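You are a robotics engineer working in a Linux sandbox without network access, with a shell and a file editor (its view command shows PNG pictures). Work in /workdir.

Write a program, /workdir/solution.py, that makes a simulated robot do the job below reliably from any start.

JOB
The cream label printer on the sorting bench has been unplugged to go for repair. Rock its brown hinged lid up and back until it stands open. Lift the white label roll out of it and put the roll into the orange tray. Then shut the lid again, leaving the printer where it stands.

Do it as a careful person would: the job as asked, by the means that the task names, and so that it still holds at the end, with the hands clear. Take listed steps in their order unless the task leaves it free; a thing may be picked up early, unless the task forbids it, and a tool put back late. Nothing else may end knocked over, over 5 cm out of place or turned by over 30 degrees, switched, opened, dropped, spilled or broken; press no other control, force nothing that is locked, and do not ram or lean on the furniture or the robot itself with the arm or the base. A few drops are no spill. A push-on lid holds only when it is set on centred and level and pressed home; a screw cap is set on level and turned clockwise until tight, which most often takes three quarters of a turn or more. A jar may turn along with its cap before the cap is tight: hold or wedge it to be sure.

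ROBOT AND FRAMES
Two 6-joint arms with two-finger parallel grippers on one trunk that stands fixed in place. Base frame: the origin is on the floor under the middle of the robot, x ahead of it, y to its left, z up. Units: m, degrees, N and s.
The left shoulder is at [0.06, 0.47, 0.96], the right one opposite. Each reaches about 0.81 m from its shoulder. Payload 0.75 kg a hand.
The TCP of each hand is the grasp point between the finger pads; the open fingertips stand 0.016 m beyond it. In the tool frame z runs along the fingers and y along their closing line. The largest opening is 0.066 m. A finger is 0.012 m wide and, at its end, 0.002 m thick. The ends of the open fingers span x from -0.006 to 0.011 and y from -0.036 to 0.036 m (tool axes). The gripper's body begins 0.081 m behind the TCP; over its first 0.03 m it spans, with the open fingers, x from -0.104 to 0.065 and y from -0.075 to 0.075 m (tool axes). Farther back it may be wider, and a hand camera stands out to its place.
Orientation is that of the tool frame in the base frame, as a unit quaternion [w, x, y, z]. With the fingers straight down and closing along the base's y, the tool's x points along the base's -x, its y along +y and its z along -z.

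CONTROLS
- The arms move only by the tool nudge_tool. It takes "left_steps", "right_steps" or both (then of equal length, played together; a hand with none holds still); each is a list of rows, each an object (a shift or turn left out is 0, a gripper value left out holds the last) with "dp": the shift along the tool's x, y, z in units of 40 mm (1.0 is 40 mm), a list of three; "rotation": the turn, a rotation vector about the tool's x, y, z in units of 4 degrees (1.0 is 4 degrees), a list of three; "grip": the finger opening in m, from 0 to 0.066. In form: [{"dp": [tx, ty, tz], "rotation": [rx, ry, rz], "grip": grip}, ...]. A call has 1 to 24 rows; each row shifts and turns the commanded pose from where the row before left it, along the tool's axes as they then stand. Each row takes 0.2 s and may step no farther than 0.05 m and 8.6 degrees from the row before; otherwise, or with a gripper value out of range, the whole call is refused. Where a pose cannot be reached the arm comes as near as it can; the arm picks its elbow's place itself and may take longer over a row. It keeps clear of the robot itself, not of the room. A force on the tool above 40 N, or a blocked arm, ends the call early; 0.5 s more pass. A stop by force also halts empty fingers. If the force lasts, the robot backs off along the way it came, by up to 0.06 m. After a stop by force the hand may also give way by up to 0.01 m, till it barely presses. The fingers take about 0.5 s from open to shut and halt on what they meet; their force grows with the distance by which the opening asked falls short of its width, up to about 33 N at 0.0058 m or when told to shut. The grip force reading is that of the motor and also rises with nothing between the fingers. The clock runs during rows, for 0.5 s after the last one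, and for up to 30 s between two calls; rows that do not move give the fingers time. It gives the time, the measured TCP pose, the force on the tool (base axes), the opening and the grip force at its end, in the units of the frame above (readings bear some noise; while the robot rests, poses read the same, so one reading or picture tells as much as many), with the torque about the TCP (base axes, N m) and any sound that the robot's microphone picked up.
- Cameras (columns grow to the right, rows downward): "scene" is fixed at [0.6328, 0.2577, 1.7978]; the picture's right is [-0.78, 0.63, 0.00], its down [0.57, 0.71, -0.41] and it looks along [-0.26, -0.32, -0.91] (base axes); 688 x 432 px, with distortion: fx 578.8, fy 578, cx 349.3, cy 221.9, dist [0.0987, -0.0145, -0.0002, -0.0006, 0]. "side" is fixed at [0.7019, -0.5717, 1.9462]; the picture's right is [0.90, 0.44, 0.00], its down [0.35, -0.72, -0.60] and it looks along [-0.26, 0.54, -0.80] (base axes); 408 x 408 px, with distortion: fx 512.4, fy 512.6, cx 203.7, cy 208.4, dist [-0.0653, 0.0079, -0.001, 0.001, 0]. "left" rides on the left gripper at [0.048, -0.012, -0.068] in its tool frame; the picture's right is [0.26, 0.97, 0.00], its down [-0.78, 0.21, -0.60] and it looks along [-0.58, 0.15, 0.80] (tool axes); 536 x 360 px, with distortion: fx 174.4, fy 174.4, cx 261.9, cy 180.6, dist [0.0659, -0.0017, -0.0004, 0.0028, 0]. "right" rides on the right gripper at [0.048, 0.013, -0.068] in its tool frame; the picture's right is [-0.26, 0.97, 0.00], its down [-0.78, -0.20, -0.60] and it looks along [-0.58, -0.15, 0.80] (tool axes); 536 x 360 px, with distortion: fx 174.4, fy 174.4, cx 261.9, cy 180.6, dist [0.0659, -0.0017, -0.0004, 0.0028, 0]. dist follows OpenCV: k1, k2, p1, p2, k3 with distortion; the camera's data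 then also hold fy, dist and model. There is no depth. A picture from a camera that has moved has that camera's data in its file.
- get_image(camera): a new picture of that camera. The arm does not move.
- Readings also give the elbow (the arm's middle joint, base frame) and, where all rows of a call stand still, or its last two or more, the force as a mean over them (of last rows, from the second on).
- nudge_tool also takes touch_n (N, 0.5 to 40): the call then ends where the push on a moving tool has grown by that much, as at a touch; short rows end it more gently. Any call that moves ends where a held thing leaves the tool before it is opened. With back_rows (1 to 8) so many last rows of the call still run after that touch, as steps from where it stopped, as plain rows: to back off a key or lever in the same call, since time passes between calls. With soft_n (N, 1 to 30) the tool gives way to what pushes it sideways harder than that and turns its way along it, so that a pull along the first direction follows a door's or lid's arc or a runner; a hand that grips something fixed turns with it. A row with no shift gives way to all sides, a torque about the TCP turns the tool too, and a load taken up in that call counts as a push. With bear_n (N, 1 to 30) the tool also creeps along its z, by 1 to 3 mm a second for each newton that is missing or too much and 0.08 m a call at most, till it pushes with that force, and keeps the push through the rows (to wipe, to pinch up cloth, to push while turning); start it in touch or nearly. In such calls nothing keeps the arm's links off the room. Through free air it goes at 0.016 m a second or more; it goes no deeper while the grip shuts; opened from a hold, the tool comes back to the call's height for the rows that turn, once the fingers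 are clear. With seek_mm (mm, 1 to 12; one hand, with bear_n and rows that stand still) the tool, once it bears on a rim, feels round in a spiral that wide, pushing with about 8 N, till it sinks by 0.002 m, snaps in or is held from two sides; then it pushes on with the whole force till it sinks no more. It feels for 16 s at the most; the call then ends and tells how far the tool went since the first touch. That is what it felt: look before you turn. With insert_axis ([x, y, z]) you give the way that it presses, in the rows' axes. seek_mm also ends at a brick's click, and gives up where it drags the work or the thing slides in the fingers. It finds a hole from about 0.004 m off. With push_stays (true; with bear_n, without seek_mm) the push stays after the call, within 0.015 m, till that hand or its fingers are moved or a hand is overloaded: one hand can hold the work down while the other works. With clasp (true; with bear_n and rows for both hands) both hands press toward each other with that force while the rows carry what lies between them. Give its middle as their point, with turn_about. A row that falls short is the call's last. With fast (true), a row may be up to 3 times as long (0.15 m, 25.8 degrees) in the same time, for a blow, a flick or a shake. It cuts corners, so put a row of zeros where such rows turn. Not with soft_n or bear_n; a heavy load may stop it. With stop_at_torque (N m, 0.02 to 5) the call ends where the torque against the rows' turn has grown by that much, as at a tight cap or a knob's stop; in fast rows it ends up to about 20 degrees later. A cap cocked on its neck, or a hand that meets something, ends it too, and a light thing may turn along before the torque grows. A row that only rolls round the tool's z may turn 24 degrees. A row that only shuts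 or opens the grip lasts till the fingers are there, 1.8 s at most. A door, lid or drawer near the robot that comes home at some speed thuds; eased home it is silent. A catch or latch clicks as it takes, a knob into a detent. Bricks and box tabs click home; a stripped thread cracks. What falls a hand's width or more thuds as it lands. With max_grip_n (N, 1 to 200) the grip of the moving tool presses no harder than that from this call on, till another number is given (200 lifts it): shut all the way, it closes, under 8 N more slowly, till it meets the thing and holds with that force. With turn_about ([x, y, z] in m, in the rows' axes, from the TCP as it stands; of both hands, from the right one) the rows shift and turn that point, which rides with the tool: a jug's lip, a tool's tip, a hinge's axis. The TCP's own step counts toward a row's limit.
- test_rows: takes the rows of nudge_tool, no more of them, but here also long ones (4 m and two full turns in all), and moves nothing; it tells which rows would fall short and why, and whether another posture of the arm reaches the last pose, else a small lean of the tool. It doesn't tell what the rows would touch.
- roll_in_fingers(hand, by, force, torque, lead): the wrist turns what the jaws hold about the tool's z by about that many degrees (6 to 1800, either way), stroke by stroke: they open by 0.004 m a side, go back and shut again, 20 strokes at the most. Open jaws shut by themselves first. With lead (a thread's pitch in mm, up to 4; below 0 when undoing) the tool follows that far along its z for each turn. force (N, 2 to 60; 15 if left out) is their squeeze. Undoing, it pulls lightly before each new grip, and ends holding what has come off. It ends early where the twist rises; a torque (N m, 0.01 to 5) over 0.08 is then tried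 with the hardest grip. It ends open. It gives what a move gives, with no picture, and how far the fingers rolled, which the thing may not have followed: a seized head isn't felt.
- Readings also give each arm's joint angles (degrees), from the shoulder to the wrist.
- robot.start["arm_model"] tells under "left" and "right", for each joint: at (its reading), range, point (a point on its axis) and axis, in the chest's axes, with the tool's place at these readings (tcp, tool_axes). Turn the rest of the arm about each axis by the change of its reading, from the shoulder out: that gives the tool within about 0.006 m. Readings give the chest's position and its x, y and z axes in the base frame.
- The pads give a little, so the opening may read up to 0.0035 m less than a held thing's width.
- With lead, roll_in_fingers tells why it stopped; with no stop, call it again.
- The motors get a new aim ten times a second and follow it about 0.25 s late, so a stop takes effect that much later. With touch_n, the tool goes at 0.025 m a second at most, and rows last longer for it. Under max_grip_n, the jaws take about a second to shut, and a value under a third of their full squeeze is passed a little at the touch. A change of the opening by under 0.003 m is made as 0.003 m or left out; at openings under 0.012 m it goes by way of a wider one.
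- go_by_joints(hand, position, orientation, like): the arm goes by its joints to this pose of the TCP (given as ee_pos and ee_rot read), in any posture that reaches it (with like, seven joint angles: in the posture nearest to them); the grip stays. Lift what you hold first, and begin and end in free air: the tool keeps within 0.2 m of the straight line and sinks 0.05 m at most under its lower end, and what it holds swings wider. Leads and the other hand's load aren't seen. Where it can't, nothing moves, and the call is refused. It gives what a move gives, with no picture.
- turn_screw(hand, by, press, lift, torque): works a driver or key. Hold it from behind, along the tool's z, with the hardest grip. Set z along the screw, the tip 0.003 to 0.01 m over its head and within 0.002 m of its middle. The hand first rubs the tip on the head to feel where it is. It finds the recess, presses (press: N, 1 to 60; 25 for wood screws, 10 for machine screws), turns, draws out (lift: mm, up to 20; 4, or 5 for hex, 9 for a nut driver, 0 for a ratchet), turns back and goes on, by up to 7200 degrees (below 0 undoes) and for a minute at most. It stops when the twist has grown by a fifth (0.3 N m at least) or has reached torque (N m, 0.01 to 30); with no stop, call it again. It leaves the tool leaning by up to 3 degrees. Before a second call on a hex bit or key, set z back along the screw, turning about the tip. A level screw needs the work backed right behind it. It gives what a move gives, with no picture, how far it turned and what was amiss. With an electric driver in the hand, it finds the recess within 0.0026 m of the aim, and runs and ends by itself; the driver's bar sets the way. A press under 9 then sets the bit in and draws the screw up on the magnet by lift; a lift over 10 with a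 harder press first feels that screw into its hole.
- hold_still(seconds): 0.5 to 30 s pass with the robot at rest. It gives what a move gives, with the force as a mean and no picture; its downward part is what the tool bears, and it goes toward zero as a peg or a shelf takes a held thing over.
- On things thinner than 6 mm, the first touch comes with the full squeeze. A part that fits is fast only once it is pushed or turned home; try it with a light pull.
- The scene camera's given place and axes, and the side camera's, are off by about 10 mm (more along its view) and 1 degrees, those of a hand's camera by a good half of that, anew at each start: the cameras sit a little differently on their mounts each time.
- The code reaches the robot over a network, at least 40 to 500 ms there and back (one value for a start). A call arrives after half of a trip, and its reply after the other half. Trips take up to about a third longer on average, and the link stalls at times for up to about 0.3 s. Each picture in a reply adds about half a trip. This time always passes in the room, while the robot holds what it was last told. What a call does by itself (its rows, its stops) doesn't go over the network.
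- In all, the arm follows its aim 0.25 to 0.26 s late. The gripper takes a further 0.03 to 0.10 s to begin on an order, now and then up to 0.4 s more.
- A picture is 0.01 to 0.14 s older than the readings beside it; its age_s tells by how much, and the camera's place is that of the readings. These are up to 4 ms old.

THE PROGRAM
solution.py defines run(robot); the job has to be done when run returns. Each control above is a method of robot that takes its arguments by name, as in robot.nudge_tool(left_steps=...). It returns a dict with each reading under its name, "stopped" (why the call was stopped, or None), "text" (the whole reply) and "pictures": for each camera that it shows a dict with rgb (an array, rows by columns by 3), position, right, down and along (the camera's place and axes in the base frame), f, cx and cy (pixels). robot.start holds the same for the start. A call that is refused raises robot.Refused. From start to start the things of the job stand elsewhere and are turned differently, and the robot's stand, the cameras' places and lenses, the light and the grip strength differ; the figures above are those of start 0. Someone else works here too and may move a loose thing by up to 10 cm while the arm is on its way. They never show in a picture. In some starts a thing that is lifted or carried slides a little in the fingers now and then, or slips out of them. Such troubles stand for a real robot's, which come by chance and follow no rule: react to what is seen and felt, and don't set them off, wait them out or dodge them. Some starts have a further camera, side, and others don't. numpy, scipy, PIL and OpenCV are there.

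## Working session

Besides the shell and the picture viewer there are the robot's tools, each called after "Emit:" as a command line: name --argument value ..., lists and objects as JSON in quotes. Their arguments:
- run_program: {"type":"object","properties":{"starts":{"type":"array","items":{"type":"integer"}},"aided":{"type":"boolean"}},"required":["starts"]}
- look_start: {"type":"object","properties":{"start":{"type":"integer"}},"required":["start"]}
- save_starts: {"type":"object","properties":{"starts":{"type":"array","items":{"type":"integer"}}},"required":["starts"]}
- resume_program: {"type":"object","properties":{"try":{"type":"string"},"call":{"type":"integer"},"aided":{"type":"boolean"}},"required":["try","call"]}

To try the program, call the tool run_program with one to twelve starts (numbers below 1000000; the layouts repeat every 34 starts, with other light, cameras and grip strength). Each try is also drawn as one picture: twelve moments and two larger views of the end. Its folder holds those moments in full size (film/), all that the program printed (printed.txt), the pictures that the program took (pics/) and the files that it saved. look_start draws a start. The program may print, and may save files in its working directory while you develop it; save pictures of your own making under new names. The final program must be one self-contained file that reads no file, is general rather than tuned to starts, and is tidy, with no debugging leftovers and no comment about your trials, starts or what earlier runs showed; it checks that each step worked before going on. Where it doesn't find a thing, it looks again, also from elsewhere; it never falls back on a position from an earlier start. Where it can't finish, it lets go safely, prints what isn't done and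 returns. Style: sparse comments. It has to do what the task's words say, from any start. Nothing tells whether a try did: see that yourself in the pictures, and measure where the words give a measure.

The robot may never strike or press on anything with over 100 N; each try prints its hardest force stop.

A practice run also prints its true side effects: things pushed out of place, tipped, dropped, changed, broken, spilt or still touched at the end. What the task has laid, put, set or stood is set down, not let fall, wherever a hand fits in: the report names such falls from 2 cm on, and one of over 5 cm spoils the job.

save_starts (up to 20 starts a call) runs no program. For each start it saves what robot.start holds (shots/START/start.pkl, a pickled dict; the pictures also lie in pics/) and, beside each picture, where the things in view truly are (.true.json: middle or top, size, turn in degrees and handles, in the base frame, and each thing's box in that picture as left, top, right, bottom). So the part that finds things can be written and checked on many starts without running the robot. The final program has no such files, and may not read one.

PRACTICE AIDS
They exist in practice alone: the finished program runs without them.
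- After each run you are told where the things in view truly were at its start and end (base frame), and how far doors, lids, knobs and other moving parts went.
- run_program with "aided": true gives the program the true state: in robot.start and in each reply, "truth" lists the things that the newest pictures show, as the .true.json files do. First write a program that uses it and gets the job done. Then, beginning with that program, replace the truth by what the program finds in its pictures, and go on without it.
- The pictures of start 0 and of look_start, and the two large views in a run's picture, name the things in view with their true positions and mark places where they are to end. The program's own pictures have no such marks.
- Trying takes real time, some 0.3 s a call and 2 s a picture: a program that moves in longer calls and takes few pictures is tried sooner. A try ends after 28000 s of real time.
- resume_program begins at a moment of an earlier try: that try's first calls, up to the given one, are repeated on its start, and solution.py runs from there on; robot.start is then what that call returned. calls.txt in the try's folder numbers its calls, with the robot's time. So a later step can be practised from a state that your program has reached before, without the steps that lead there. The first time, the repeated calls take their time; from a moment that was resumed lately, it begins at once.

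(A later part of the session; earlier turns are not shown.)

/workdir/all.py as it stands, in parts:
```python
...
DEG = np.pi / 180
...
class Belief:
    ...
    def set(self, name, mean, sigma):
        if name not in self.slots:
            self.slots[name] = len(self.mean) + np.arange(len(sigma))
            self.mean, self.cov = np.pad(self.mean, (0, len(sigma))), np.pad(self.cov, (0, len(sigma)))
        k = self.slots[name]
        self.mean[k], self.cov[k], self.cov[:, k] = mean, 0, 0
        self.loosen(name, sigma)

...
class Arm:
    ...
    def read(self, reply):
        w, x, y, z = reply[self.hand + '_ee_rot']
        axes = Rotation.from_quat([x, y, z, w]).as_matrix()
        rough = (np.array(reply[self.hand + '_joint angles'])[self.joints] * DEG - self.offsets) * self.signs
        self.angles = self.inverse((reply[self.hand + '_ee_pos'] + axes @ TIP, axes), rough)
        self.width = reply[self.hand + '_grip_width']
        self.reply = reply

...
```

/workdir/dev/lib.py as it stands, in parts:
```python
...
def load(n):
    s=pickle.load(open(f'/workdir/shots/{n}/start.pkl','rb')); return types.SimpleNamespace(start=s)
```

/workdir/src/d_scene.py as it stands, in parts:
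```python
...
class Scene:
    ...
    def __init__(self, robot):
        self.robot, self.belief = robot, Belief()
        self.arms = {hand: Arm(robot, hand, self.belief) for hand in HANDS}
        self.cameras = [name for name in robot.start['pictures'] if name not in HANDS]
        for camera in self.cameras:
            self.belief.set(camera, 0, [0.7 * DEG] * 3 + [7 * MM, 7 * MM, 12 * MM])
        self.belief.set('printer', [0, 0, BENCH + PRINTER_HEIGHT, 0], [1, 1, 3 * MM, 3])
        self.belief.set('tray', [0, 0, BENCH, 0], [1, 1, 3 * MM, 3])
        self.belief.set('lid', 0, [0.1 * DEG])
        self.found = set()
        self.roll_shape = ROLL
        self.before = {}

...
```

```bash
cd /workdir && cat src/e_job.py
```

```text
# ---------------------------------------------------------------- the job

def rest_pose(arm):
    return arm.shoulder + [0.24, 0, 0.21], aim(-Z, -X)


def holding(load, centre, azimuth, dip):
    """The hand's pose, with its camera underneath, that has the roll's middle at a point."""
    axes = aim(heading(azimuth, dip), heading(azimuth, dip + np.pi / 2))
    return centre - axes @ load, axes


def back_from(pose, distance):
    return pose[0] - distance * pose[1][:, 2], pose[1]


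class Job:
    def __init__(self, robot):
        self.robot, self.scene = robot, Scene(robot)
        self.belief, self.arms = self.scene.belief, self.scene.arms
        self.roll_is_out = False
        self.to_do = ['open the lid', 'put the roll into the tray', 'shut the lid']

    def other(self, arm):
        return self.arms[HANDS[arm.hand == 'left']]

    # Getting about

    def travel(self, arm, *poses):
        """Goes round the things to the first pose, in the posture that suits the later ones."""
        def raised(q):
            tip, axes = arm.forward(q)
            rise = max(BENCH + 0.3 - tip[2], 0)
            return arm.inverse((tip + rise * (Z + 0.5 * unit(arm.shoulder - tip) * [1, 1, 0]), axes), q)

        def is_clear(route):
            path = np.vstack([np.linspace(a, b, 12) for a, b in zip([arm.posture] + route, route)])
            gaps = [self.scene.clearance(arm, q, arm.width, arm.load) for q in path]
            return min(gaps) > min(0.04, 0.7 * gaps[0], 0.7 * gaps[-1])

        for _ in range(3):
            goal, rest = arm.best_posture(poses), arm.best_posture([rest_pose(arm)])
            up, over = raised(arm.posture), raised(goal)
            route = next(filter(is_clear, ([goal], [up, goal], [over, goal], [up, over, goal], [up, rest, over, goal])), None)
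            if route and all(arm.swing(q) for q in route):
                return
        raise Setback(f'the {arm.hand} arm found no free way')

    def back_off(self, arm):
        if self.scene.clearance(arm, arm.posture, arm.width, arm.load) < 0.06:
            tip, axes = arm.pose
            way = unit(Z + 0.3 * unit(arm.shoulder - tip)) if arm.load is not None else unit(0.15 * Z - axes[:, 2])
            arm.move((tip + 0.08 * way, axes))

    def park(self, arm):
        if np.linalg.norm(arm.pose[0] - rest_pose(arm)[0]) > 0.05:
            self.travel(arm, rest_pose(arm))

    # Looking

    def watch(self, arm, thing):
        """Looks from the hand at a thing that ought to be where it was."""
        before = self.belief[thing][:2]
        if not self.scene.look(arm.hand, thing):
            raise Setback(f'lost sight of the {thing}')
        if np.linalg.norm(self.belief[thing][:2] - before) > 0.025:
            raise Setback(f'the {thing} has moved')

    def find(self, thing):
        """Seeks a thing with the fixed cameras, then with the hands' cameras over the bench."""
        for _ in range(2):
            if any([self.scene.look(camera, thing) for camera in self.scene.cameras]):
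                return
            for arm in self.arms.values():
                self.park(arm)
        for arm in self.arms.values():
            for y in (0.1, 0.3):
                self.travel(arm, (np.array([0.4, y * arm.side, BENCH + 0.3]), aim(heading(0, 80 * DEG), -X)))
                if self.scene.look(arm.hand, thing):
                    return
            self.park(arm)
        raise Setback(f'the {thing} was not found')

    def survey(self):
        for camera in self.scene.cameras:
            pic = self.scene.before[camera] = Picture(camera, self.robot.start['pictures'][camera])
            for thing in ('printer', 'tray'):
                self.scene.locate(pic, thing)

    def face_printer(self):
        """Brings the nearer hand in front of the printer and looks at it; gives that arm."""
        scene = self.scene
        for azimuth in (15, 30, 0, 15):
            if 'printer' not in scene.found:
                self.find('printer')
            arm = min(self.arms.values(), key=lambda a: np.linalg.norm(a.shoulder - scene.printer[:3]))
            self.park(self.other(arm))
            arm.set_grip(WIDE_OPEN)
            before, yaw = scene.printer, scene.printer[3] - arm.side * azimuth * DEG
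            self.travel(arm, (before[:3] - 0.15 * heading(yaw, 0) + 0.115 * Z, aim(heading(yaw, 50 * DEG), -Z)))
            if not scene.look(arm.hand, 'printer'):
                self.find('printer')
            elif np.linalg.norm(scene.printer[:2] - before[:2]) < 0.04:
                return arm
        raise Setback('got no clear view of the printer')

    # The lid

    def tab_pose(self, arm, point, angle=0.0):
        """The fingers one above the other, with their tips at a point (mm) that rides with the lid."""
        printer = self.scene.printer
        dip = np.interp(angle / DEG, [0, 30, 95], [15, 12, 27]) * DEG
        tip = place(on_lid(np.array(point) * MM, angle), printer)
        return arm.within_reach(tip, heading(printer[3] - 4 * DEG * arm.side, dip), -arm.side * Y)

    def open_lid(self):
        scene, arm = self.scene, self.face_printer()
        if scene.lid > LID_OPEN - 7 * DEG:
            return
        angle = max(scene.lid, 0)
        arm.set_grip(0)
        way = [self.tab_pose(arm, [-38, 0, 26], a) for a in np.linspace(angle, LID_OPEN, 4)]
        self.travel(arm, back_from(self.tab_pose(arm, [-38, 0, 30], angle), 0.1), *way)
        for back, tolerance in ((0.06, 6), (0.025, 3), (0, 3)):
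            self.watch(arm, 'printer')
            if not arm.settle(back_from(self.tab_pose(arm, [-38, 0, 12], angle), back), [6, tolerance, 4]):
                debug('unsettled', back)
        self.watch(arm, 'printer')
        if scene.lid < 6 * DEG:
            # Spreading the fingers between the body and the tab frees the catch without tipping the printer.
            arm.send([arm.command] * 8, grip=np.linspace(5, 40, 8) * MM)
            self.belief.set('lid', 10 * DEG, [6 * DEG])
            self.watch(arm, 'printer')
            arm.set_grip(0)
            if scene.lid < 4 * DEG:
                raise Setback('the catch did not give')
        lead = 0
        for _ in range(6):
            arc = np.linspace(scene.lid, min(scene.lid + 30 * DEG, LID_OPEN) + lead, 8)
            arm.move(*[self.tab_pose(arm, [-39, 0, 26], a) for a in arc[1:]], loaded=True)
            self.belief.set('lid', min(arc[-1], LID_OPEN), [6 * DEG])
            self.watch(arm, 'printer')
            if scene.lid > LID_OPEN - 2.5 * DEG:
                break
            lead = np.clip(arc[-1] - scene.lid, 0, 10 * DEG)
        tip, axes = arm.pose
        arm.move((tip + [-0.008, 0, 0.012], axes), back_from((tip, axes), 0.1))
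        self.belief.loosen('lid', 2 * DEG)
        self.watch(arm, 'printer')
        if scene.lid < LID_OPEN - 7 * DEG:
            raise Setback('the lid does not stand open')

    def hook_pose(self, arm, angle, above, aside=48):
        """Shut fingers that reach in from the side over the lid's top, so many mm from the plane of its rim."""
        printer, share = self.scene.printer, np.clip(angle / LID_OPEN, 0, 1)
        tip = place(on_lid(np.array([-15, aside * arm.side, above]) * MM, angle), printer)
        along = heading(printer[3] - arm.side * (65 + 15 * share) * DEG, (40 - 35 * share) * DEG)
        return arm.within_reach(tip, along, -turn(printer[3] * Z) @ turn(angle * Y) @ Z)

    def shut_lid(self):
        scene, arm = self.scene, self.face_printer()
        angle = scene.lid
        arm.set_grip(0)
        way = [self.hook_pose(arm, a, 50) for a in np.linspace(angle, 0, 4)]
        self.travel(arm, self.hook_pose(arm, angle, 72, 125), *way)
        for aside in (85, 48):
            self.watch(arm, 'printer')
            arm.settle(self.hook_pose(arm, angle, 72, aside), [7, 12, 7])
        self.watch(arm, 'printer')
        while angle > 0:
            arc = np.linspace(angle, max(angle - 25 * DEG, 0), 7)
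            arm.move(*[self.hook_pose(arm, a, 48) for a in arc[1:]], loaded=True)
            angle = arc[-1]
            self.belief.set('lid', angle + 3 * DEG, [6 * DEG])
            if scene.look(arm.hand, 'printer') and scene.lid > angle + 20 * DEG:
                raise Setback('the lid did not follow')
        for depth in range(38, -40, -9):
            if scene.lid < 0.5 * DEG and depth < 38:
                break
            arm.move(self.hook_pose(arm, 0, depth), step=6 * MM, loaded=True)
            self.belief.set('lid', DEG, [2 * DEG])
            self.watch(arm, 'printer')
        arm.move(self.hook_pose(arm, 0, 70), self.hook_pose(arm, 0, 100, 110))
        self.belief.set('lid', DEG, [3 * DEG])
        self.watch(arm, 'printer')
        if scene.lid > DEG:
            raise Setback('the lid has not caught')

    # The roll

    def grasp(self, arm, thing, target):
        """Slides the open fingers over the roll's ends, by sight, and shuts them; target() gives the pose."""
        for back, across in ((0.085, 5), (0.045, 2), (0.028, 1.3)):
            arm.settle(back_from(target(), back), [4, across, 4])
            self.watch(arm, thing)
        for _ in range(4):
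            if arm.near(back_from(target(), 0.028), [5, 1.6, 6]):
                break
            arm.settle(back_from(target(), 0.028), [4, 1.3, 4], 2)
            self.watch(arm, thing)
        arm.move(target(), step=7 * MM)
        self.watch(arm, thing)
        if not arm.settle(target(), [4, 3.5, 4], 2) and not arm.near(target(), [7, 5, 8]):
            raise Setback('the fingers did not get round the roll')
        arm.set_grip(0)
        if abs(arm.width - 2 * ROLL_RADIUS) > 5 * MM:
            arm.set_grip(WIDE_OPEN)
            raise Setback('the fingers did not get the roll')

    def take_from_printer(self, arm):
        scene = self.scene

        def centre():
            return place(self.belief['well'][:3], scene.printer)

        def target(short, high, dip):
            return holding(np.array([high, 0, short]) * MM, centre(), scene.printer[3] + self.belief['well'][3], dip * DEG)

        grips = [(9, 8, 37), (12, 8, 34), (15, 8, 31)]
        grip = next((g for g in grips if arm.slack(target(*g)) > 18 * MM), grips[-1])
        arm.set_grip(WIDE_OPEN)
        self.grasp(arm, 'printer', lambda: target(*grip))
        tip, axes = arm.pose
        start, yaw = centre(), scene.printer[3]
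        arm.load = (start - tip) @ axes * [1, 0, 1]
        self.belief.forget('well')
        self.roll_is_out = True
        arm.move(*[holding(arm.load, start + turn(yaw * Z) @ shift * MM, yaw, dip * DEG)
                   for shift, dip in (([-2, 0, 25], grip[2] - 3), ([-8, 0, 50], 27), ([-35, 0, 80], 25))], step=8 * MM)

    def pick_up(self):
        """Takes the roll from wherever it has come to rest; gives the arm that has it."""
        scene, options = self.scene, []
        load, roll = np.array([0, 0, 7]) * MM, self.belief['roll']
        turns = [0, np.pi] if scene.roll_shape is ROLL else span(150 * DEG, 30 * DEG)
        for arm in self.arms.values():
            reaches_tray = self.best_placing(arm, load, 20 * MM) is not None
            for twist, dip in grid(turns, np.arange(30, 121, 10) * DEG):
                poses = [back_from(holding(load, roll[:3], roll[3] + twist, dip), back) for back in (0.12, 0.06, 0)]
                slack = min(map(arm.slack, poses))
                if slack < 6 * MM:
                    continue
                path = arm.trace(poses, arm.best_posture(poses))
                gap = min(scene.clearance(arm, q, WIDE_OPEN) for q in path)
                bend = min(min(abs(q[4]), arm.leeway(q)) for q in path)
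                merit = min(gap, 0.02) + 0.3 * min(slack, 0.04) + 0.03 * min(bend, 0.4) + 0.01 * (np.sin(dip) + reaches_tray)
                options += [(merit, arm, twist, dip)] * int(gap > 0 and bend > 3 * DEG)
        if not options:
            raise Unfinished('the roll lies where no hand can take it')
        _, arm, twist, dip = max(options, key=lambda option: option[0])

        def target():
            return holding(load, self.belief['roll'][:3], self.belief['roll'][3] + twist, dip)

        self.park(self.other(arm))
        arm.set_grip(WIDE_OPEN)
        self.travel(arm, back_from(target(), 0.12), target())
        self.belief.loosen('roll', [5 * MM, 5 * MM, 0, 10 * DEG])
        self.watch(arm, 'roll')
        self.grasp(arm, 'roll', target)
        tip, axes = arm.pose
        centre = self.belief['roll'][:3]
        arm.load = (centre - tip) @ axes * [1, 0, 1]
        scene.found.discard('roll')
        scene.roll_shape = ROLL
        arm.move(*[self.over(arm, arm.load, centre, self.belief['roll'][3] + twist, dip, h) for h in (0.03, 0.08)])
        return arm

    def find_roll(self):
        """Seeks the loose roll with the fixed cameras, then with the hands' cameras."""
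        scene = self.scene
        for arm in self.arms.values():
            self.park(arm)
        self.robot.hold_still(seconds=2)
        for camera in scene.cameras:
            pic = scene.snap(camera)
            scene.locate(pic, 'tray')
            if scene.seek_roll(pic, np.array([0.6, 0]), 0.55):
                return
        for arm in self.arms.values():
            for x, y in ((0.42, 0.05), (0.55, 0.15), (0.45, 0.35)):
                self.travel(arm, (np.array([x, y * arm.side, BENCH + 0.3]), aim(heading(0, 75 * DEG), -X)))
                if scene.seek_roll(scene.snap(arm.hand), arm.pose[0] + 0.05 * X, 0.25):
                    return
            self.park(arm)
        raise Setback('the roll was not found')

    def best_placing(self, arm, load, least_slack):
        """Where in the tray, and with what azimuth and dip, to set the roll down; None if the arm can't."""
        scene, options = self.scene, []
        outward = scene.tray[:2] - arm.shoulder[:2]
        for azimuth, dip in grid(np.arctan2(outward[1], outward[0]) + span(60 * DEG, 10 * DEG), np.array([25, 32, 40, 50, 60]) * DEG):
            room = TRAY_INSIDE - np.abs(place(ROLL, np.array([0, 0, 0, azimuth - scene.tray[3]]))[:, :2]).max(0)
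            for spot in grid([-1, -0.5, 0, 0.5, 1], [-1, 0, 1]) * (room - 10 * MM):
                centre = place(np.r_[spot, TRAY_FLOOR + ROLL_RADIUS], scene.tray)
                pose = holding(load, centre, azimuth, dip)
                slack = arm.slack(pose)
                if slack < least_slack:
                    continue
                q = arm.postures(pose)[0]
                gap = min(scene.clearance(arm, q, WIDE_OPEN), (room - np.abs(spot)).min())
                if gap > 8 * MM and q[4] < 115 * DEG:
                    bend = min(arm.postures(self.over(arm, load, centre, azimuth, dip, h))[0][4] for h in (0, 0.06, 0.12))
                    merit = min(gap, 20 * MM) + 0.4 * min(slack, 40 * MM) + 0.04 * min(bend, 25 * DEG) - 0.002 * q[4]
                    options += [(merit, centre, azimuth, dip)] * int(bend > 10 * DEG)
        return max(options, key=lambda option: option[0])[1:] if options else None

    def hand_over(self, giver):
        """The other hand takes the roll by its ends from the opposite side."""
        scene, taker, options = self.scene, self.other(giver), []
        load, dip = np.array([0, 0, 9]) * MM, 12 * DEG
        for x, y, azimuth in grid([0.4, 0.44, 0.48, 0.52], span(0.2, 0.04), -giver.side * np.array([70, 90]) * DEG):
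            centre = np.array([x, y, BENCH + 0.19])
            poses = holding(giver.load, centre, azimuth, dip), holding(load, centre, azimuth + np.pi, dip)
            slack = min(giver.slack(poses[0]), taker.slack(poses[1]))
            gap = min(scene.clearance(giver, giver.inverse(poses[0], giver.posture), WIDE_OPEN, giver.load),
                      scene.clearance(taker, taker.best_posture(poses[1:]), WIDE_OPEN))
            bend = min(giver.postures(poses[0])[0][4], taker.postures(poses[1])[0][4], 30 * DEG)
            merit = min(slack, 0.07) + 3 * min(gap, 0.03) + 0.1 * bend - 0.2 * np.linalg.norm(centre - scene.tray[:3])
            options.append((merit, poses[0], azimuth))
        _, pose, azimuth = max(options, key=lambda option: option[0])
        self.travel(giver, pose)
        giver.settle(pose, 12)
        tip, axes = giver.pose
        self.belief.set('roll', np.r_[tip + axes @ giver.load, azimuth], [8 * MM] * 3 + [3 * DEG])
        scene.found.add('roll')
        scene.roll_shape = ROLL

        def target():
            roll = self.belief['roll']
            return holding(load, roll[:3], roll[3] + np.pi, dip)

        taker.set_grip(WIDE_OPEN)
        self.travel(taker, back_from(target(), 0.16), target())
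        try:
            taker.settle(back_from(target(), 0.12), 8)
            scene.look(taker.hand, 'roll')
            self.grasp(taker, 'roll', target)
        except Setback:
            taker.move(back_from(taker.pose, 0.1))
            self.park(taker)
            raise
        finally:
            scene.found.discard('roll')
        tip, axes = taker.pose
        taker.load = (self.belief['roll'][:3] - tip) @ axes * [1, 0, 1]
        giver.set_grip(WIDE_OPEN)
        giver.load = None
        giver.move(back_from(giver.pose, 0.04), back_from(giver.pose, 0.12))
        self.park(giver)
        return taker

    @staticmethod
    def over(arm, load, centre, azimuth, dip, height):
        """Holding the roll above a spot, with the dip lessened as far as reaching it takes."""
        for less in np.linspace(0, 3 * height, 7):
            pose = holding(load, centre + height * Z, azimuth, dip - less)
            if arm.slack(pose) > 25 * MM:
                break
        return pose

    def set_down(self, arm, spot):
        scene, tray = self.scene, self.scene.tray

        def over(height):
            return self.over(arm, arm.load, spot[0] + scene.tray[:3] - tray[:3], *spot[1:], height)

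        def tray_stays():
            pic = scene.snap(arm.hand)
            seen = scene.locate(pic, 'tray') or any(scene.look(camera, 'tray') for camera in scene.cameras)
            if not seen or np.linalg.norm(scene.tray[:2] - tray[:2]) > 0.03 or abs(scene.tray[3] - tray[3]) > 6 * DEG:
                raise Setback('the tray is not where it was')

        self.travel(arm, over(0.12), over(0.06), over(0))
        tray_stays()
        arm.settle(over(0.05), [8, 5, 8])
        tray_stays()
        self.lower(arm, over)
        tray_stays()
        self.release(arm, over)
        self.travel(arm, holding(np.array([25, 0, 110]) * MM, spot[0], spot[1], 45 * DEG))
        pic = scene.snap(arm.hand)
        if not (scene.seek_roll(pic, scene.tray, 0.08) and scene.locate(pic, 'tray') and scene.roll_in_tray()):
            raise Setback('the roll was not seen in the tray')

    @staticmethod
    def lower(arm, over):
        """Lowers the roll till it rests; over(height) gives the hand's pose."""
        arm.move(over(0.008), step=5 * MM, loaded=True)
        for depth in (1, 6, 12, 18):
            if arm.pose[0][2] < over(0)[0][2] + (3 + depth / 2) * MM:
                break
            arm.move(over(-depth * MM), step=3 * MM, loaded=True)

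    @staticmethod
    def release(arm, over):
        shift = arm.pose[0] - over(0)[0]
        way = [(tip + shift, axes) for tip, axes in map(over, (0.02, 0.045))]
        arm.move(arm.pose, loaded=True)
        arm.load = None
        arm.set_grip(WIDE_OPEN)
        arm.move(*way, step=6 * MM, loaded=True)

    def get_roll(self):
        """Gives the arm that has taken the roll, or None if the roll lies in the tray."""
        scene = self.scene
        if self.roll_is_out:
            self.find_roll()
            if scene.roll_in_tray():
                return None
            if not scene.roll_in_well():
                return self.pick_up()
            scene.found.discard('roll')
        self.belief.set('well', ROLL_IN_WELL, [5 * MM, 2.5 * MM, 1.5 * MM, 2 * DEG])
        arm = self.face_printer()
        self.roll_is_out = not supported(scene.support, ['roll'], 10, 0.6)
        if self.roll_is_out:
            self.belief.forget('well')
            raise Setback('the roll was not seen in the printer')
        self.take_from_printer(arm)
        return arm

    def move_roll(self):
        scene = self.scene
        if 'tray' not in scene.found:
            self.find('tray')
        arm = next((arm for arm in self.arms.values() if arm.load is not None), None) or self.get_roll()
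        if arm is None:
            return
        for camera in scene.cameras:
            scene.look(camera, 'tray')
        spot = self.best_placing(arm, arm.load, 20 * MM)
        if spot is None:
            arm = self.hand_over(arm)
            spot = self.best_placing(arm, arm.load, 8 * MM)
        if spot is None:
            raise Setback('the tray is out of reach')
        self.set_down(arm, spot)

    # The whole

    def attempt(self, step, tries):
        for _ in range(tries):
            try:
                return step()
            except Setback as trouble:
                reason = str(trouble)
                debug('setback', reason)
                for arm in self.arms.values():
                    self.back_off(arm)
        raise Unfinished(reason)

    def run(self):
        self.survey()
        for step, tries in ((self.open_lid, 5), (self.move_roll, 8), (self.shut_lid, 5)):
            self.attempt(step, tries)
            self.to_do.pop(0)
        for arm in self.arms.values():
            self.park(arm)


def run(robot):
    job = Job(robot)
    try:
        job.run()
    except (Unfinished, Setback) as trouble:
        print(f'Not done: {"; ".join(job.to_do)} ({trouble})')
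```

```bash
cd /workdir && cat dev/build.sh dev/wrap.py dev/sum.sh dev/show.py dev/lib.py
```

```text
#!/bin/sh
cd /workdir; cat src/[a-z]_*.py dev/wrap.py $1 > solution.py; python -m py_compile solution.py && rm -rf __pycache__


# ======== development wrapper
import pickle, time, traceback
np.set_printoptions(precision=1, suppress=True, linewidth=200)
LOG, PICS, TRUTH = [], [], {}
def say(*a): print(*a, file=open('say.txt', 'a'))
_pi = Picture.__init__
def _init(self, camera, data):
    _pi(self, camera, data); self.n = len(PICS); PICS.append((camera, data))
Picture.__init__ = _init
def tr():
    out = ''
    if 'printer lid' in TRUTH: out += ' T:%.1f %s' % (TRUTH['printer lid']['now'], np.array(TRUTH['printer lid']['pivot']) * 1e3 - [72, 0, 3])
    if TRUTH.get('label printer', {}).get('tilt'): out += ' tilt %s' % TRUTH['label printer'].get('tilt')
    if 'lost property tray' in TRUTH: out += ' tray %s' % (np.array(TRUTH['lost property tray']['centre'][:2]) * 1e3)
    if 'label roll' in TRUTH: out += ' roll %s' % (np.array(TRUTH['label roll']['centre']) * 1e3)
    return out
def debug(kind, *a):
    if kind == 'fit':
        pic, thing, solids, blockers, support, surprise, x = a
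        LOG.append(dict(n=pic.n, thing=thing, solids=solids, blockers=blockers, support=support, surprise=surprise, x=x))
    elif kind in ('located', 'lost'):
        S, pic, thing = a[:3]
        fits = [f for f in LOG if f['n'] == pic.n and f['thing'] == thing]
        f = max(fits, key=lambda f: sum(g for g, _ in f['support'].values())) if fits else dict(support={}, surprise=0)
        b = S.belief[thing]
        say(' ', kind[:4], pic.n, pic.camera, thing, 'WIDE' if a[3:] and a[3] == 0.14 else '', np.r_[b[:3] * 1e3, b[3:] / DEG], 'lid %.1f' % (S.lid / DEG) if thing == 'printer' else '',
            np.r_[S.belief['well'][:3] * 1e3, S.belief['well'][3] / DEG] if 'well' in S.belief and thing == 'printer' else '',
            ' '.join(f'{str(k)[0]}{g}/{t}' for k, (g, t) in f['support'].items() if k in ('body', 'lid', 'tab', 'roll', 'tray')), 's%.0f' % f['surprise'],
            relative(S.arms[pic.camera].pose[0], b) * 1e3 if pic.camera in HANDS else '', tr())
    else:
        say('#', kind, *a)
class Spy:
    def __init__(self, robot): self._r = robot; self.start = robot.start; self.Refused = robot.Refused; self.n = 0; self.job = None
    def __getattr__(self, name):
        def call(**k):
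            try: r = getattr(self._r, name)(**k)
            except self.Refused as e:
                say('REFUSED', name, e); raise
            self.n += 1
            if r.get('truth'):
                TRUTH.clear(); TRUTH.update({t['name']: t for t in r['truth']})
            if name != 'get_image':
                hand = k.get('hand') or ('left' if 'left_steps' in k else 'right')
                notes = [l.strip()[:110] for l in r['text'].split('\n') if any(w in l for w in ('reach', 'sound', 'heard', 'click', 'thud'))]
                say(self.n, name[:5], hand[0], len(k.get(hand + '_steps', [])), 't%.1f' % r['clock'], np.array(r[hand + '_ee_pos']) * 1e3, 'F', np.array(r[hand + '_wrist_force']), 'w%.1f' % (r[hand + '_grip_width'] * 1e3), 'g%.0f' % r[hand + '_grasp_force'], r['stopped'] or '', *notes, ('|'.join(l for l in r['text'].split('\n') if ':' not in l[:22])[:300] if r['stopped'] else ''))
            return r
        return call
_run = run
def run(robot):
    t0 = time.process_time()
    try:
        _run(Spy(robot))
    except Exception:
        say(traceback.format_exc()); print(traceback.format_exc()[-600:])
    finally:
        say('cpu', time.process_time() - t0)
        pickle.dump((LOG, PICS), open('log.pkl', 'wb'))
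#!/bin/sh
# short digest of runs
for d in /workdir/runs/$1*; do echo "== $(basename $d) $(grep -c . $d/say.txt) lines, $(tail -1 $d/say.txt | cut -c1-9)"; grep -E "^#|lost|WIDE|stopped|REFUSED|Error|reach|thud|tilt" $d/say.txt | sed 's/  */ /g' | cut -c1-${2:-190} | head -${3:-14}; done
exec(open('/workdir/dev/lib.py').read())
d=sorted(glob.glob('/workdir/runs/'+sys.argv[1]))[-1]
LOG,PICS=pickle.load(open(d+'/log.pkl','rb')); ims=[];names=[]
sel=[int(a) for a in sys.argv[2].split(',')]; cols=int(sys.argv[3]) if len(sys.argv)>3 else 3
for n in sel:
    pic=Picture(*PICS[n]); fits=[f for f in LOG if f['n']==n]
    if fits:
        f=max(fits,key=lambda f:sum(g for g,_ in f['support'].values())); ims.append(overlay(pic,f['solids'],f['blockers'],2,[0,0,*pic.size]))
    else: ims.append(overlay(pic,{},(),2))
    names.append(n)
w=min(1500//cols,1072); sheet(ims,cols,(w,w*360//536),names=names)
import pickle,types,json,glob,time,sys,os
SRC=sorted(glob.glob('/workdir/src/[a-z]_*.py'))
exec(compile(''.join(open(f).read() for f in SRC),'all.py','exec'))
open('/workdir/all.py','w').write(''.join(open(f).read() for f in SRC))
np.set_printoptions(precision=1,suppress=True,linewidth=200)
_pi=Picture.__init__
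def _init(self,camera,data): _pi(self,camera,data); self.rgb=data['rgb']
Picture.__init__=_init
FITS=[]
def debug(kind,*a):
    if kind=='fit': FITS.append(a)
def overlay(pic,solids,blockers=(),sc=3,box=None,flip=None):
    im=cv2.resize(np.ascontiguousarray(pic.rgb[...,::-1]),None,fx=sc,fy=sc,interpolation=cv2.INTER_CUBIC)
    sm=outline_samples(pic,solids,blockers,3.0)
    if sm:
        uv=pic.project(outline_points(solids,sm))
        for u in (uv+0.5)*sc-0.5: cv2.circle(im,(int(u[0]*16),int(u[1]*16)),int(6*sc),(255,0,255),-1,cv2.LINE_AA,4)
        if box is None:
            c=(uv.min(0)+uv.max(0))/2; r=(uv.max(0)-uv.min(0)).max()/2+8; box=[c[0]-r,c[1]-r,c[0]+r,c[1]+r]
    if box is None: box=[0,0,*pic.size]
    b=(np.array(box)*sc).astype(int)
    im=cv2.warpAffine(im,np.float32([[1,0,-b[0]],[0,1,-b[1]]]),(b[2]-b[0],b[3]-b[1]))
    return im[::-1,::-1].copy() if (pic.camera in HANDS if flip is None else flip) else im
def sheet(ims,cols,size,out='/workdir/pics/a.jpg',names=None):
    ims=[cv2.resize(i,size,interpolation=cv2.INTER_AREA) for i in ims]
    if names:
        for i,n in zip(ims,names): cv2.putText(i,str(n),(4,16),0,0.5,(0,255,0),1,cv2.LINE_AA)
    while len(ims)%cols: ims.append(ims[0]*0)
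    cv2.imwrite(out,np.vstack([np.hstack(ims[j:j+cols]) for j in range(0,len(ims),cols)]),[1,88])
def truth(n):
    T={}
    for f in glob.glob(f'/workdir/shots/{n}/pics/*.true.json'):
        for t in json.load(open(f))['things']: T[t['name']]=t
    p=np.r_[np.array(T['printer lid']['pivot'])-[.072,0,.003],0]; t=T['lost property tray']
    return p,np.r_[t['centre'][:2],0.86,t['yaw']*DEG]
def load(n):
    s=pickle.load(open(f'/workdir/shots/{n}/start.pkl','rb')); return types.SimpleNamespace(start=s)
```

```bash
cd /workdir && python - <<'E'
import re
p='src/d_scene.py'; s=open(p).read()
s=s.replace("""        self.belief.set('lid', 0, [0.1 * DEG])
        self.found = set()
""","""        self.belief.set('lid', 0, [0.1 * DEG])
        self.belief.set('roll', 0, [1, 1, 1, 3])
        self.found, self.support = set(), {}
""")
open(p,'w').write(s)
E
sh dev/build.sh; ls runs | tail -10; ls start0/pics; python - <<'E'
import json
T={}
import glob
for f in glob.glob('/workdir/shots/3/pics/*.true.json'):
    for t in json.load(open(f))['things']: T[t['name']]=t
for k,t in T.items(): print(k,{a:b for a,b in t.items() if a not in('name','box')})
E
```

```text
012_start2
012_start7
013_start1
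013_start10
013_start11
013_start3
013_start4
013_start6
013_start8
013_start9
000_left.json
000_left.png
000_right.json
000_right.png
000_scene.json
000_scene.png
000_side.json
000_side.png
printer lid {'centre': [0.562, -0.08, 0.981], 'handles': [[0.505, -0.08, 0.983]], 'moves': 'turns', 'axis': [0.0, 1.0, 0.0], 'pivot': [0.617, -0.08, 0.954], 'now': -0.0, 'shut_open': [0.0, 95.0]}
lost property tray {'centre': [0.51, 0.137, 0.875], 'size': [0.17, 0.13, 0.03], 'yaw': 170.0, 'tilt': 0, 'foot_top_z': [0.86, 0.89]}
print button {'centre': [0.484, -0.125, 0.954], 'handles': [[0.484, -0.125, 0.958]], 'moves': 'slides', 'axis': [0.0, 0.0, -1.0], 'now': -0.0, 'shut_open': [0.0, 0.004]}
printer switch {'centre': [0.483, -0.035, 0.954], 'handles': [[0.484, -0.035, 0.958]], 'moves': 'turns', 'axis': [0.0, 1.0, 0.0], 'pivot': [0.484, -0.035, 0.951], 'now': -0.0, 'shut_open': [0.0, 18.0]}
label dial {'centre': [0.462, -0.047, 0.901], 'handles': [[0.46, -0.047, 0.901]], 'moves': 'turns', 'axis': [1.0, 0.0, 0.0], 'pivot': [0.47, -0.047, 0.901], 'now': 0.0, 'shut_open': [0.0, 180.0]}
label printer {'centre': [0.508, -0.08, 0.905], 'size': [0.15, 0.225, 0.091], 'yaw': -90.0, 'tilt': 0, 'foot_top_z': [0.86, 0.951]}
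```

View /workdir/start0/pics/000_scene.png

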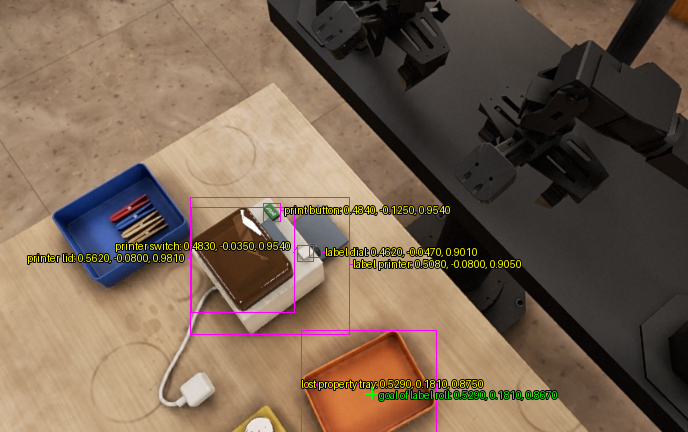

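Emit:
run_program --starts '[37,38]'

```text
start 37: the program ran to its end; ended at 119 s after 76 calls; force stops 0; side effects: none; picture: runs/014_start37/film.png
truly, at the start (base frame, m): printer lid middle [0.562, -0.08, 0.981], turned to -0.0 degrees (shut 0.0, open 95.0); lost property tray middle [0.51, 0.137, 0.875], turned 170.0 degrees; printer switch middle [0.483, -0.035, 0.954], turned to -0.0 degrees (shut 0.0, open 18.0); label dial middle [0.462, -0.047, 0.901], turned to 0.0 degrees (shut 0.0, open 180.0); print button middle [0.484, -0.125, 0.954], slid to -0.0 (shut 0.0, open 0.004); label printer middle [0.508, -0.08, 0.905], turned -90.0 degrees
truly, at the end (base frame, m): printer lid middle [0.562, -0.08, 0.981], turned to -0.0 degrees (shut 0.0, open 95.0); label roll middle [0.492, 0.146, 0.894], turned -56.0 degrees; lost property tray middle [0.51, 0.137, 0.875], turned 170.0 degrees
truly, parts that move: printer lid turns from 0 (shut) to 95 (open) degrees: -0 at the start, -0 to 94.5 on the way, -0 at the end; printer switch turns from 0 (shut) to 18 (open) degrees: -0 at the start, -0 to -0 on the way, -0 at the end; label dial turns from 0 (shut) to 180 (open) degrees: 0 at the start, 0 to 0 on the way, 0 at the end; print button slides from 0 (shut) to 4 (open) mm: -0 at the start, -0 to -0 on the way, -0 at the end; peg jaw turns from 0 (shut) to 14 (open) degrees: -0 at the start, -0 to -0 on the way, -0 at the end; peg jaw turns from 0 (shut) to 14 (open) degrees: -0 at the start, -0 to -0 on the way, -0 at the end; peg jaw turns from 0 (shut) to 14 (open) degrees: -0 at the start, -0 to -0 on the way, -0 at the end; peg jaw turns from 0 (shut) to 14 (open) degrees: -0 at the start, -0 to -0 on the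 way, -0 at the end

start 38: the program ran to its end; ended at 137 s after 76 calls; force stops 0; side effects: none; picture: runs/014_start38/film.png
truly, at the start (base frame, m): printer lid middle [0.562, -0.08, 0.981], turned to -0.0 degrees (shut 0.0, open 95.0); lost property tray middle [0.397, 0.153, 0.875], turned -159.0 degrees; print button middle [0.484, -0.125, 0.954], slid to -0.0 (shut 0.0, open 0.004); printer switch middle [0.483, -0.035, 0.954], turned to -0.0 degrees (shut 0.0, open 18.0); label dial middle [0.462, -0.047, 0.901], turned to 0.0 degrees (shut 0.0, open 180.0); label printer middle [0.508, -0.08, 0.905], turned -90.0 degrees
truly, at the end (base frame, m): printer lid middle [0.562, -0.08, 0.981], turned to -0.0 degrees (shut 0.0, open 95.0); label roll middle [0.385, 0.152, 0.894], turned -47.0 degrees; lost property tray middle [0.398, 0.155, 0.875], turned -159.0 degrees
truly, parts that move: printer lid turns from 0 (shut) to 95 (open) degrees: -0 at the start, -0 to 94.6 on the way, -0 at the end; print button slides from 0 (shut) to 4 (open) mm: -0 at the start, -0 to -0 on the way, -0 at the end; printer switch turns from 0 (shut) to 18 (open) degrees: -0 at the start, -0 to -0 on the way, -0 at the end; label dial turns from 0 (shut) to 180 (open) degrees: 0 at the start, 0 to 0 on the way, 0 at the end; peg jaw turns from 0 (shut) to 14 (open) degrees: -0 at the start, -0 to -0 on the way, -0 at the end; peg jaw turns from 0 (shut) to 14 (open) degrees: -0 at the start, -0 to -0 on the way, -0 at the end; peg jaw turns from 0 (shut) to 14 (open) degrees: -0 at the start, -0 to -0 on the way, -0 at the end; peg jaw turns from 0 (shut) to 14 (open) degrees: -0 at the start, -0 to -0 on the way, -0 at the end
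```

```bash
cd /workdir && sh dev/sum.sh 014; cat runs/014_start37/say.txt | cut -c1-170
```

```text
== 014_start37 83 lines, cpu 25.53
# seek 24 [(np.float64(0.39), array([503.1, 152.4, 893.2]), 25, True)]
 loca 24 right tray WIDE [510.3 137.8 859.1 -10.7] t103/114 s0 [-65.3 -46.4 129.3] 
== 014_start38 83 lines, cpu 26.07
# seek 24 [(np.float64(0.49), array([385.3, 144.6, 893.7]), 25, True), (np.float64(0.4), array([385.3, 156.6, 893.7]), 75, True)]
  loca 2 scene printer  [545.5 -85.5 951.5   0.6] lid -0.0  b107/114 l88/89 t16/16 s1  
  loca 2 scene tray  [509.7 129.1 860.   -9.9]   t105/107 s0  
  loca 3 side printer  [545.4 -84.8 951.2   0.4] lid -0.0  b62/63 l62/69 t9/9 s0  
  loca 3 side tray  [510.4 130.  859.9 -10.1]   t49/79 s0  
1 go_by l 0 t5.2 [ 300.8  470.7 1191.9] F [11.5 -1.  13.1] w65.9 g0  
2 go_by r 0 t8.1 [ 393.9 -126.5 1081.5] F [0.5 0.5 5.1] w65.9 g0  
  loca 4 right printer  [544.9 -79.9 950.5  -0. ] lid -0.0  b74/86 l85/86 t33/33 s2 [-150.   -40.4  117.8] 
4 nudge r 3 t10.4 [ 393.5 -125.5 1080.8] F [0.3 0.2 4.6] w0.0 g25  
5 go_by r 0 t13.5 [ 396.7  -89.6 1011.7] F [2.1 1.9 5.1] w0.0 g25  
  loca 5 right printer  [547.9 -77.6 949.8   0.1] lid -0.0  b34/36 l99/102 t50/51 s3 [-134.1  -19.9   55.3] 
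7 nudge r 5 t15.8 [434.3 -75.5 981. ] F [ -8.6 -12.5   2.2] w0.0 g25  
  loca 6 right printer  [548.  -77.4 949.8   0. ] lid -0.1  b37/38 l96/104 t55/57 s0 [-95.8  -5.   25.4] 
9 nudge r 3 t17.6 [467.8 -72.9 973.7] F [ -9.7 -12.7   0.7] w0.0 g25  
  loca 7 right printer  [548.1 -77.2 949.8   0. ] lid -0.1  b5/6 l91/95 t55/56 s0 [-62.5  -3.5  18. ] 
11 nudge r 3 t19.6 [493.1 -71.4 967.3] F [-10.2 -13.1   1.7] w0.0 g25  
  loca 8 right printer  [547.9 -77.2 949.8   0. ] lid -0.1  l87/91 t31/48 s0 [-36.7  -1.6  11.6] 
13 nudge r 8 t23.0 [494.  -68.4 982.4] F [-14.6 -13.4  12.5] w38.0 g0  
  loca 9 right printer  [548.1 -77.4 949.8   0.1] lid 12.6  b36/63 l116/123 t15/32 s1 [-36.8   1.6  27.2] 
15 nudge r 3 t25.4 [495.1 -68.  972.9] F [0.5 2.8 3.9] w0.0 g24  
16 nudge r 10 t28.0 [ 536.3  -71.3 1053. ] F [-12.8 -13.7  -0.3] w0.0 g25  
  loca 10 right printer  [548.6 -77.  950.3   0.1] lid 42.6  b68/68 l47/83 t14/37 s1 [ 4.8 -1.1 96.4] 
18 nudge r 7 t30.9 [ 594.9  -73.9 1072.9] F [-16.  -16.4  -3.3] w0.0 g24  
  loca 11 right printer  [549.  -76.7 950.4   0.1] lid 72.1  b25/26 l92/95 t33/43 s0 [ 61.9  -2.  111.6] 
20 nudge r 7 t33.9 [ 639.4  -76.6 1068.5] F [-11.   -9.2  -0.2] w0.0 g24  
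  loca 12 right printer  [549.  -76.7 950.4   0.1] lid 96.7  l71/81 t28/48 s0 [105.1  -3.2 105.9] 
22 nudge r 10 t37.3 [ 551.6  -84.7 1112.7] F [16.  17.2  3.8] w0.0 g25  
  loca 13 right printer  [549.  -76.5 950.4   0. ] lid 95.1  b82/111 l113/115 t49/51 s1 [ 18.1 -12.9 150.2] 
24 nudge r 3 t39.7 [ 551.1  -84.9 1112. ] F [14.1 15.1  1.4] w65.9 g0  
25 go_by r 0 t41.9 [ 399.2 -112.  1088.5] F [10.1 14.   3.9] w65.9 g0  
  loca 14 right printer  [548.9 -76.3 950.3  -0. ] lid 95.1 [24.2 -0.6 -0.8  0.2] b84/116 l55/58 t17/23 r23/25 s1 [-146.1  -39.2  119.7] 
27 nudge r 15 t46.4 [ 493.   -67.4 1030. ] F [-10.7 -15.8  -3.3] w65.9 g0  
  loca 15 right printer  [549.2 -76.1 950.3  -0.1] lid 94.5 [25.4  0.  -1.2  0.2] b142/161 l78/78 t8/18 r56/56 s1 [-46.3   0.2  61.6] 
29 nudge r 4 t48.7 [ 526.   -68.5 1004.5] F [-12.3 -15.6  -2. ] w65.9 g0  
  loca 16 right printer  [549.2 -76.1 950.3  -0. ] lid 94.1 [25.6  0.2 -1.2  0.3] b204/220 l81/82 t18/18 r58/68 s0 [-13.3  -0.3  36.2] 
31 nudge r 2 t50.6 [540.1 -68.7 994.5] F [-13.3 -15.4  -1.6] w65.9 g0  
  loca 17 right printer  [549.4 -75.8 950.2  -0.2] lid 94.1 [25.8  0.  -1.2  0.3] b204/205 l78/79 t17/19 r71/77 s1 [ 0.9 -1.3 26.3] 
33 nudge r 5 t53.1 [562.7 -67.8 978. ] F [-16.1 -16.5  -1.2] w65.9 g0  
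  loca 18 right printer  [549.2 -76.1 950.3  -0.1] lid 94.0 [25.9 -0.  -1.2  0.4] b69/69 l83/88 t17/19 r89/94 s1 [22.9  0.2 10. ] 
35 nudge r 3 t55.4 [563.  -67.1 978.4] F [-7.7 -5.1  2.6] w59.2 g33  
36 nudge r 17 t59.4 [ 522.1  -65.3 1052.4] F [14.6 17.8 -0.9] w59.2 g33  
  loca 19 scene tray  [514.9 138.9 859.9 -10.3]   t104/107 s0  
  loca 20 side tray  [515.  138.9 859.8 -10.3]   t41/79 s0  
39 nudge r 11 t62.8 [ 464.2  132.3 1035.5] F [-11.9 -23.8  -2.8] w59.2 g33  
  loca 21 right tray  [514.8 139.  859.6 -10.2]   t31/42 s0 [-32.1 -12.3 163.4] 
41 nudge r 7 t65.1 [465.  135.4 964.2] F [-4.1 -7.2  3. ] w59.2 g33  
  loca 22 right tray  [515.1 140.5 859.1 -10.3]   t88/104 s1 [-29.7 -13.7  91.7] 
43 nudge r 9 t67.8 [464.5 138.8 924.2] F [2.5 5.1 4.2] w59.2 g32  
44 nudge r 4 t69.1 [464.5 139.8 922.1] F [ -4.1 -10.6   7.9] w59.2 g33  
45 nudge r 6 t70.9 [464.3 141.5 921.8] F [0.7 5.8 7.5] w59.2 g33  
  loca 23 right tray  [515.1 140.4 859.2 -10.2]   t61/102 s0 [-30.   -7.4  50.9] 
47 nudge r 1 t72.0 [464.5 141.6 921.9] F [-5.2 -8.8  4.1] w59.2 g33  
48 nudge r 3 t73.2 [464.7 142.3 922.9] F [-2.8 -9.5  5.2] w65.9 g0  
49 nudge r 9 t75.5 [466.1 141.7 964.9] F [ 0.2 -3.2 -8.2] w65.9 g0  
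50 go_by r 0 t77.0 [ 430.   105.8 1006.5] F [-1.8 -4.4 -8.4] w65.9 g0  
# seek 24 [(np.float64(0.39), array([503.1, 152.4, 893.2]), 25, True)]
  loca 24 right roll  [495.9 148.3 893.4  33.3]   r60/91 s1 [-73.1  -4.5  95. ] 
  loca 24 right tray WIDE [510.3 137.8 859.1 -10.7]   t103/114 s0 [-65.3 -46.4 129.3] 
52 go_by r 0 t79.5 [ 400.8 -109.3 1094.9] F [ 8.7 13.4  3.3] w65.9 g0  
  loca 25 right printer  [550.  -76.3 950.3  -0.2] lid 94.0  b81/128 l69/70 t17/23 s0 [-144.6  -36.7  125.7] 
54 nudge r 3 t81.9 [ 400.2 -111.2 1093.4] F [ 5.9 10.4  0.3] w0.0 g26  
55 go_by r 0 t83.0 [ 370.3 -144.2 1186.6] F [ 1.3 -1.  -9. ] w0.0 g26  
56 go_by r 0 t86.5 [ 685.  -207.7 1025.9] F [-27.3  -2.   -0.6] w0.0 g26  
  loca 26 right printer  [550.6 -76.1 949.8   0.1] lid 94.0  b12/13 l86/90 s1 [ 144.4 -125.1   82.2] 
58 nudge r 4 t88.7 [ 688.  -165.  1028.8] F [-28.3  -8.8  -0.1] w0.0 g25  
  loca 27 right printer  [550.7 -76.  949.8   0.1] lid 94.0  l104/115 t1/3 s0 [148.2 -82.7  85.2] 
60 nudge r 4 t90.8 [ 685.2 -127.6 1030.8] F [-14.7  -5.    2.5] w0.0 g26  
  loca 28 right printer  [550.4 -76.7 949.6   0.2] lid 94.0  l103/118 t31/38 s3 [147.3 -44.7  84.4] 
62 nudge r 15 t95.2 [ 625.2 -134.4 1050.5] F [29.3  6.9  1.4] w0.0 g26  
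  loca 29 right printer  [550.3 -76.7 949.6   0.1] lid 66.9  b16/22 l141/189 t21/52 s1 [ 83.1 -48.6 102.5] 
64 nudge r 12 t99.3 [ 582.7 -133.  1052. ] F [23.4  6.3  1.6] w0.0 g26  
  loca 30 right printer  [550.3 -76.6 949.6   0.1] lid 45.8  b40/50 l162/180 t30/49 s1 [ 43.2 -47.7  99.2] 
66 nudge r 12 t103.6 [ 544.3 -132.3 1035.7] F [20.3  6.7  2. ] w0.0 g26  
  loca 31 right printer  [550.3 -76.6 949.5   0. ] lid 23.3  b66/67 l141/169 t42/44 s0 [  6.4 -47.2  80. ] 
68 nudge r 12 t107.8 [ 523.4 -130.8 1010.7] F [19.9  7.5  1.6] w0.0 g26  
  loca 32 right printer  [550.3 -76.6 949.5   0.1] lid 3.8  b119/121 l112/125 t30/41 s0 [-15.  -47.4  53.8] 
70 nudge r 3 t110.1 [ 524.4 -128.5 1007.7] F [5.3 0.8 9.6] w0.0 g26  
  loca 33 right printer  [550.3 -76.6 949.4   0.1] lid 1.9  b121/126 l114/128 t30/42 s0 [-13.7 -45.   50.7] 
72 nudge r 5 t112.8 [ 525.7 -128.4 1004.3] F [ 3.7  0.7 10.4] w0.0 g26  heard: click 
  loca 34 right printer  [550.3 -76.6 949.4   0.1] lid -0.3  b117/127 l108/130 t30/43 s1 [-11.9 -45.4  47.3] 
74 nudge r 10 t116.4 [ 525.  -192.2 1062.3] F [17.7  7.3  2.5] w0.0 g26  
  loca 35 right printer  [550.3 -76.6 949.4   0. ] lid -0.3  b67/69 l111/117 t29/35 s0 [ -14.1 -108.3  106.2] 
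76 go_by r 0 t119.4 [ 294.7 -472.9 1191.4] F [ 0.6  2.3 -7. ] w0.0 g26  
cpu 25.530978955000002
```

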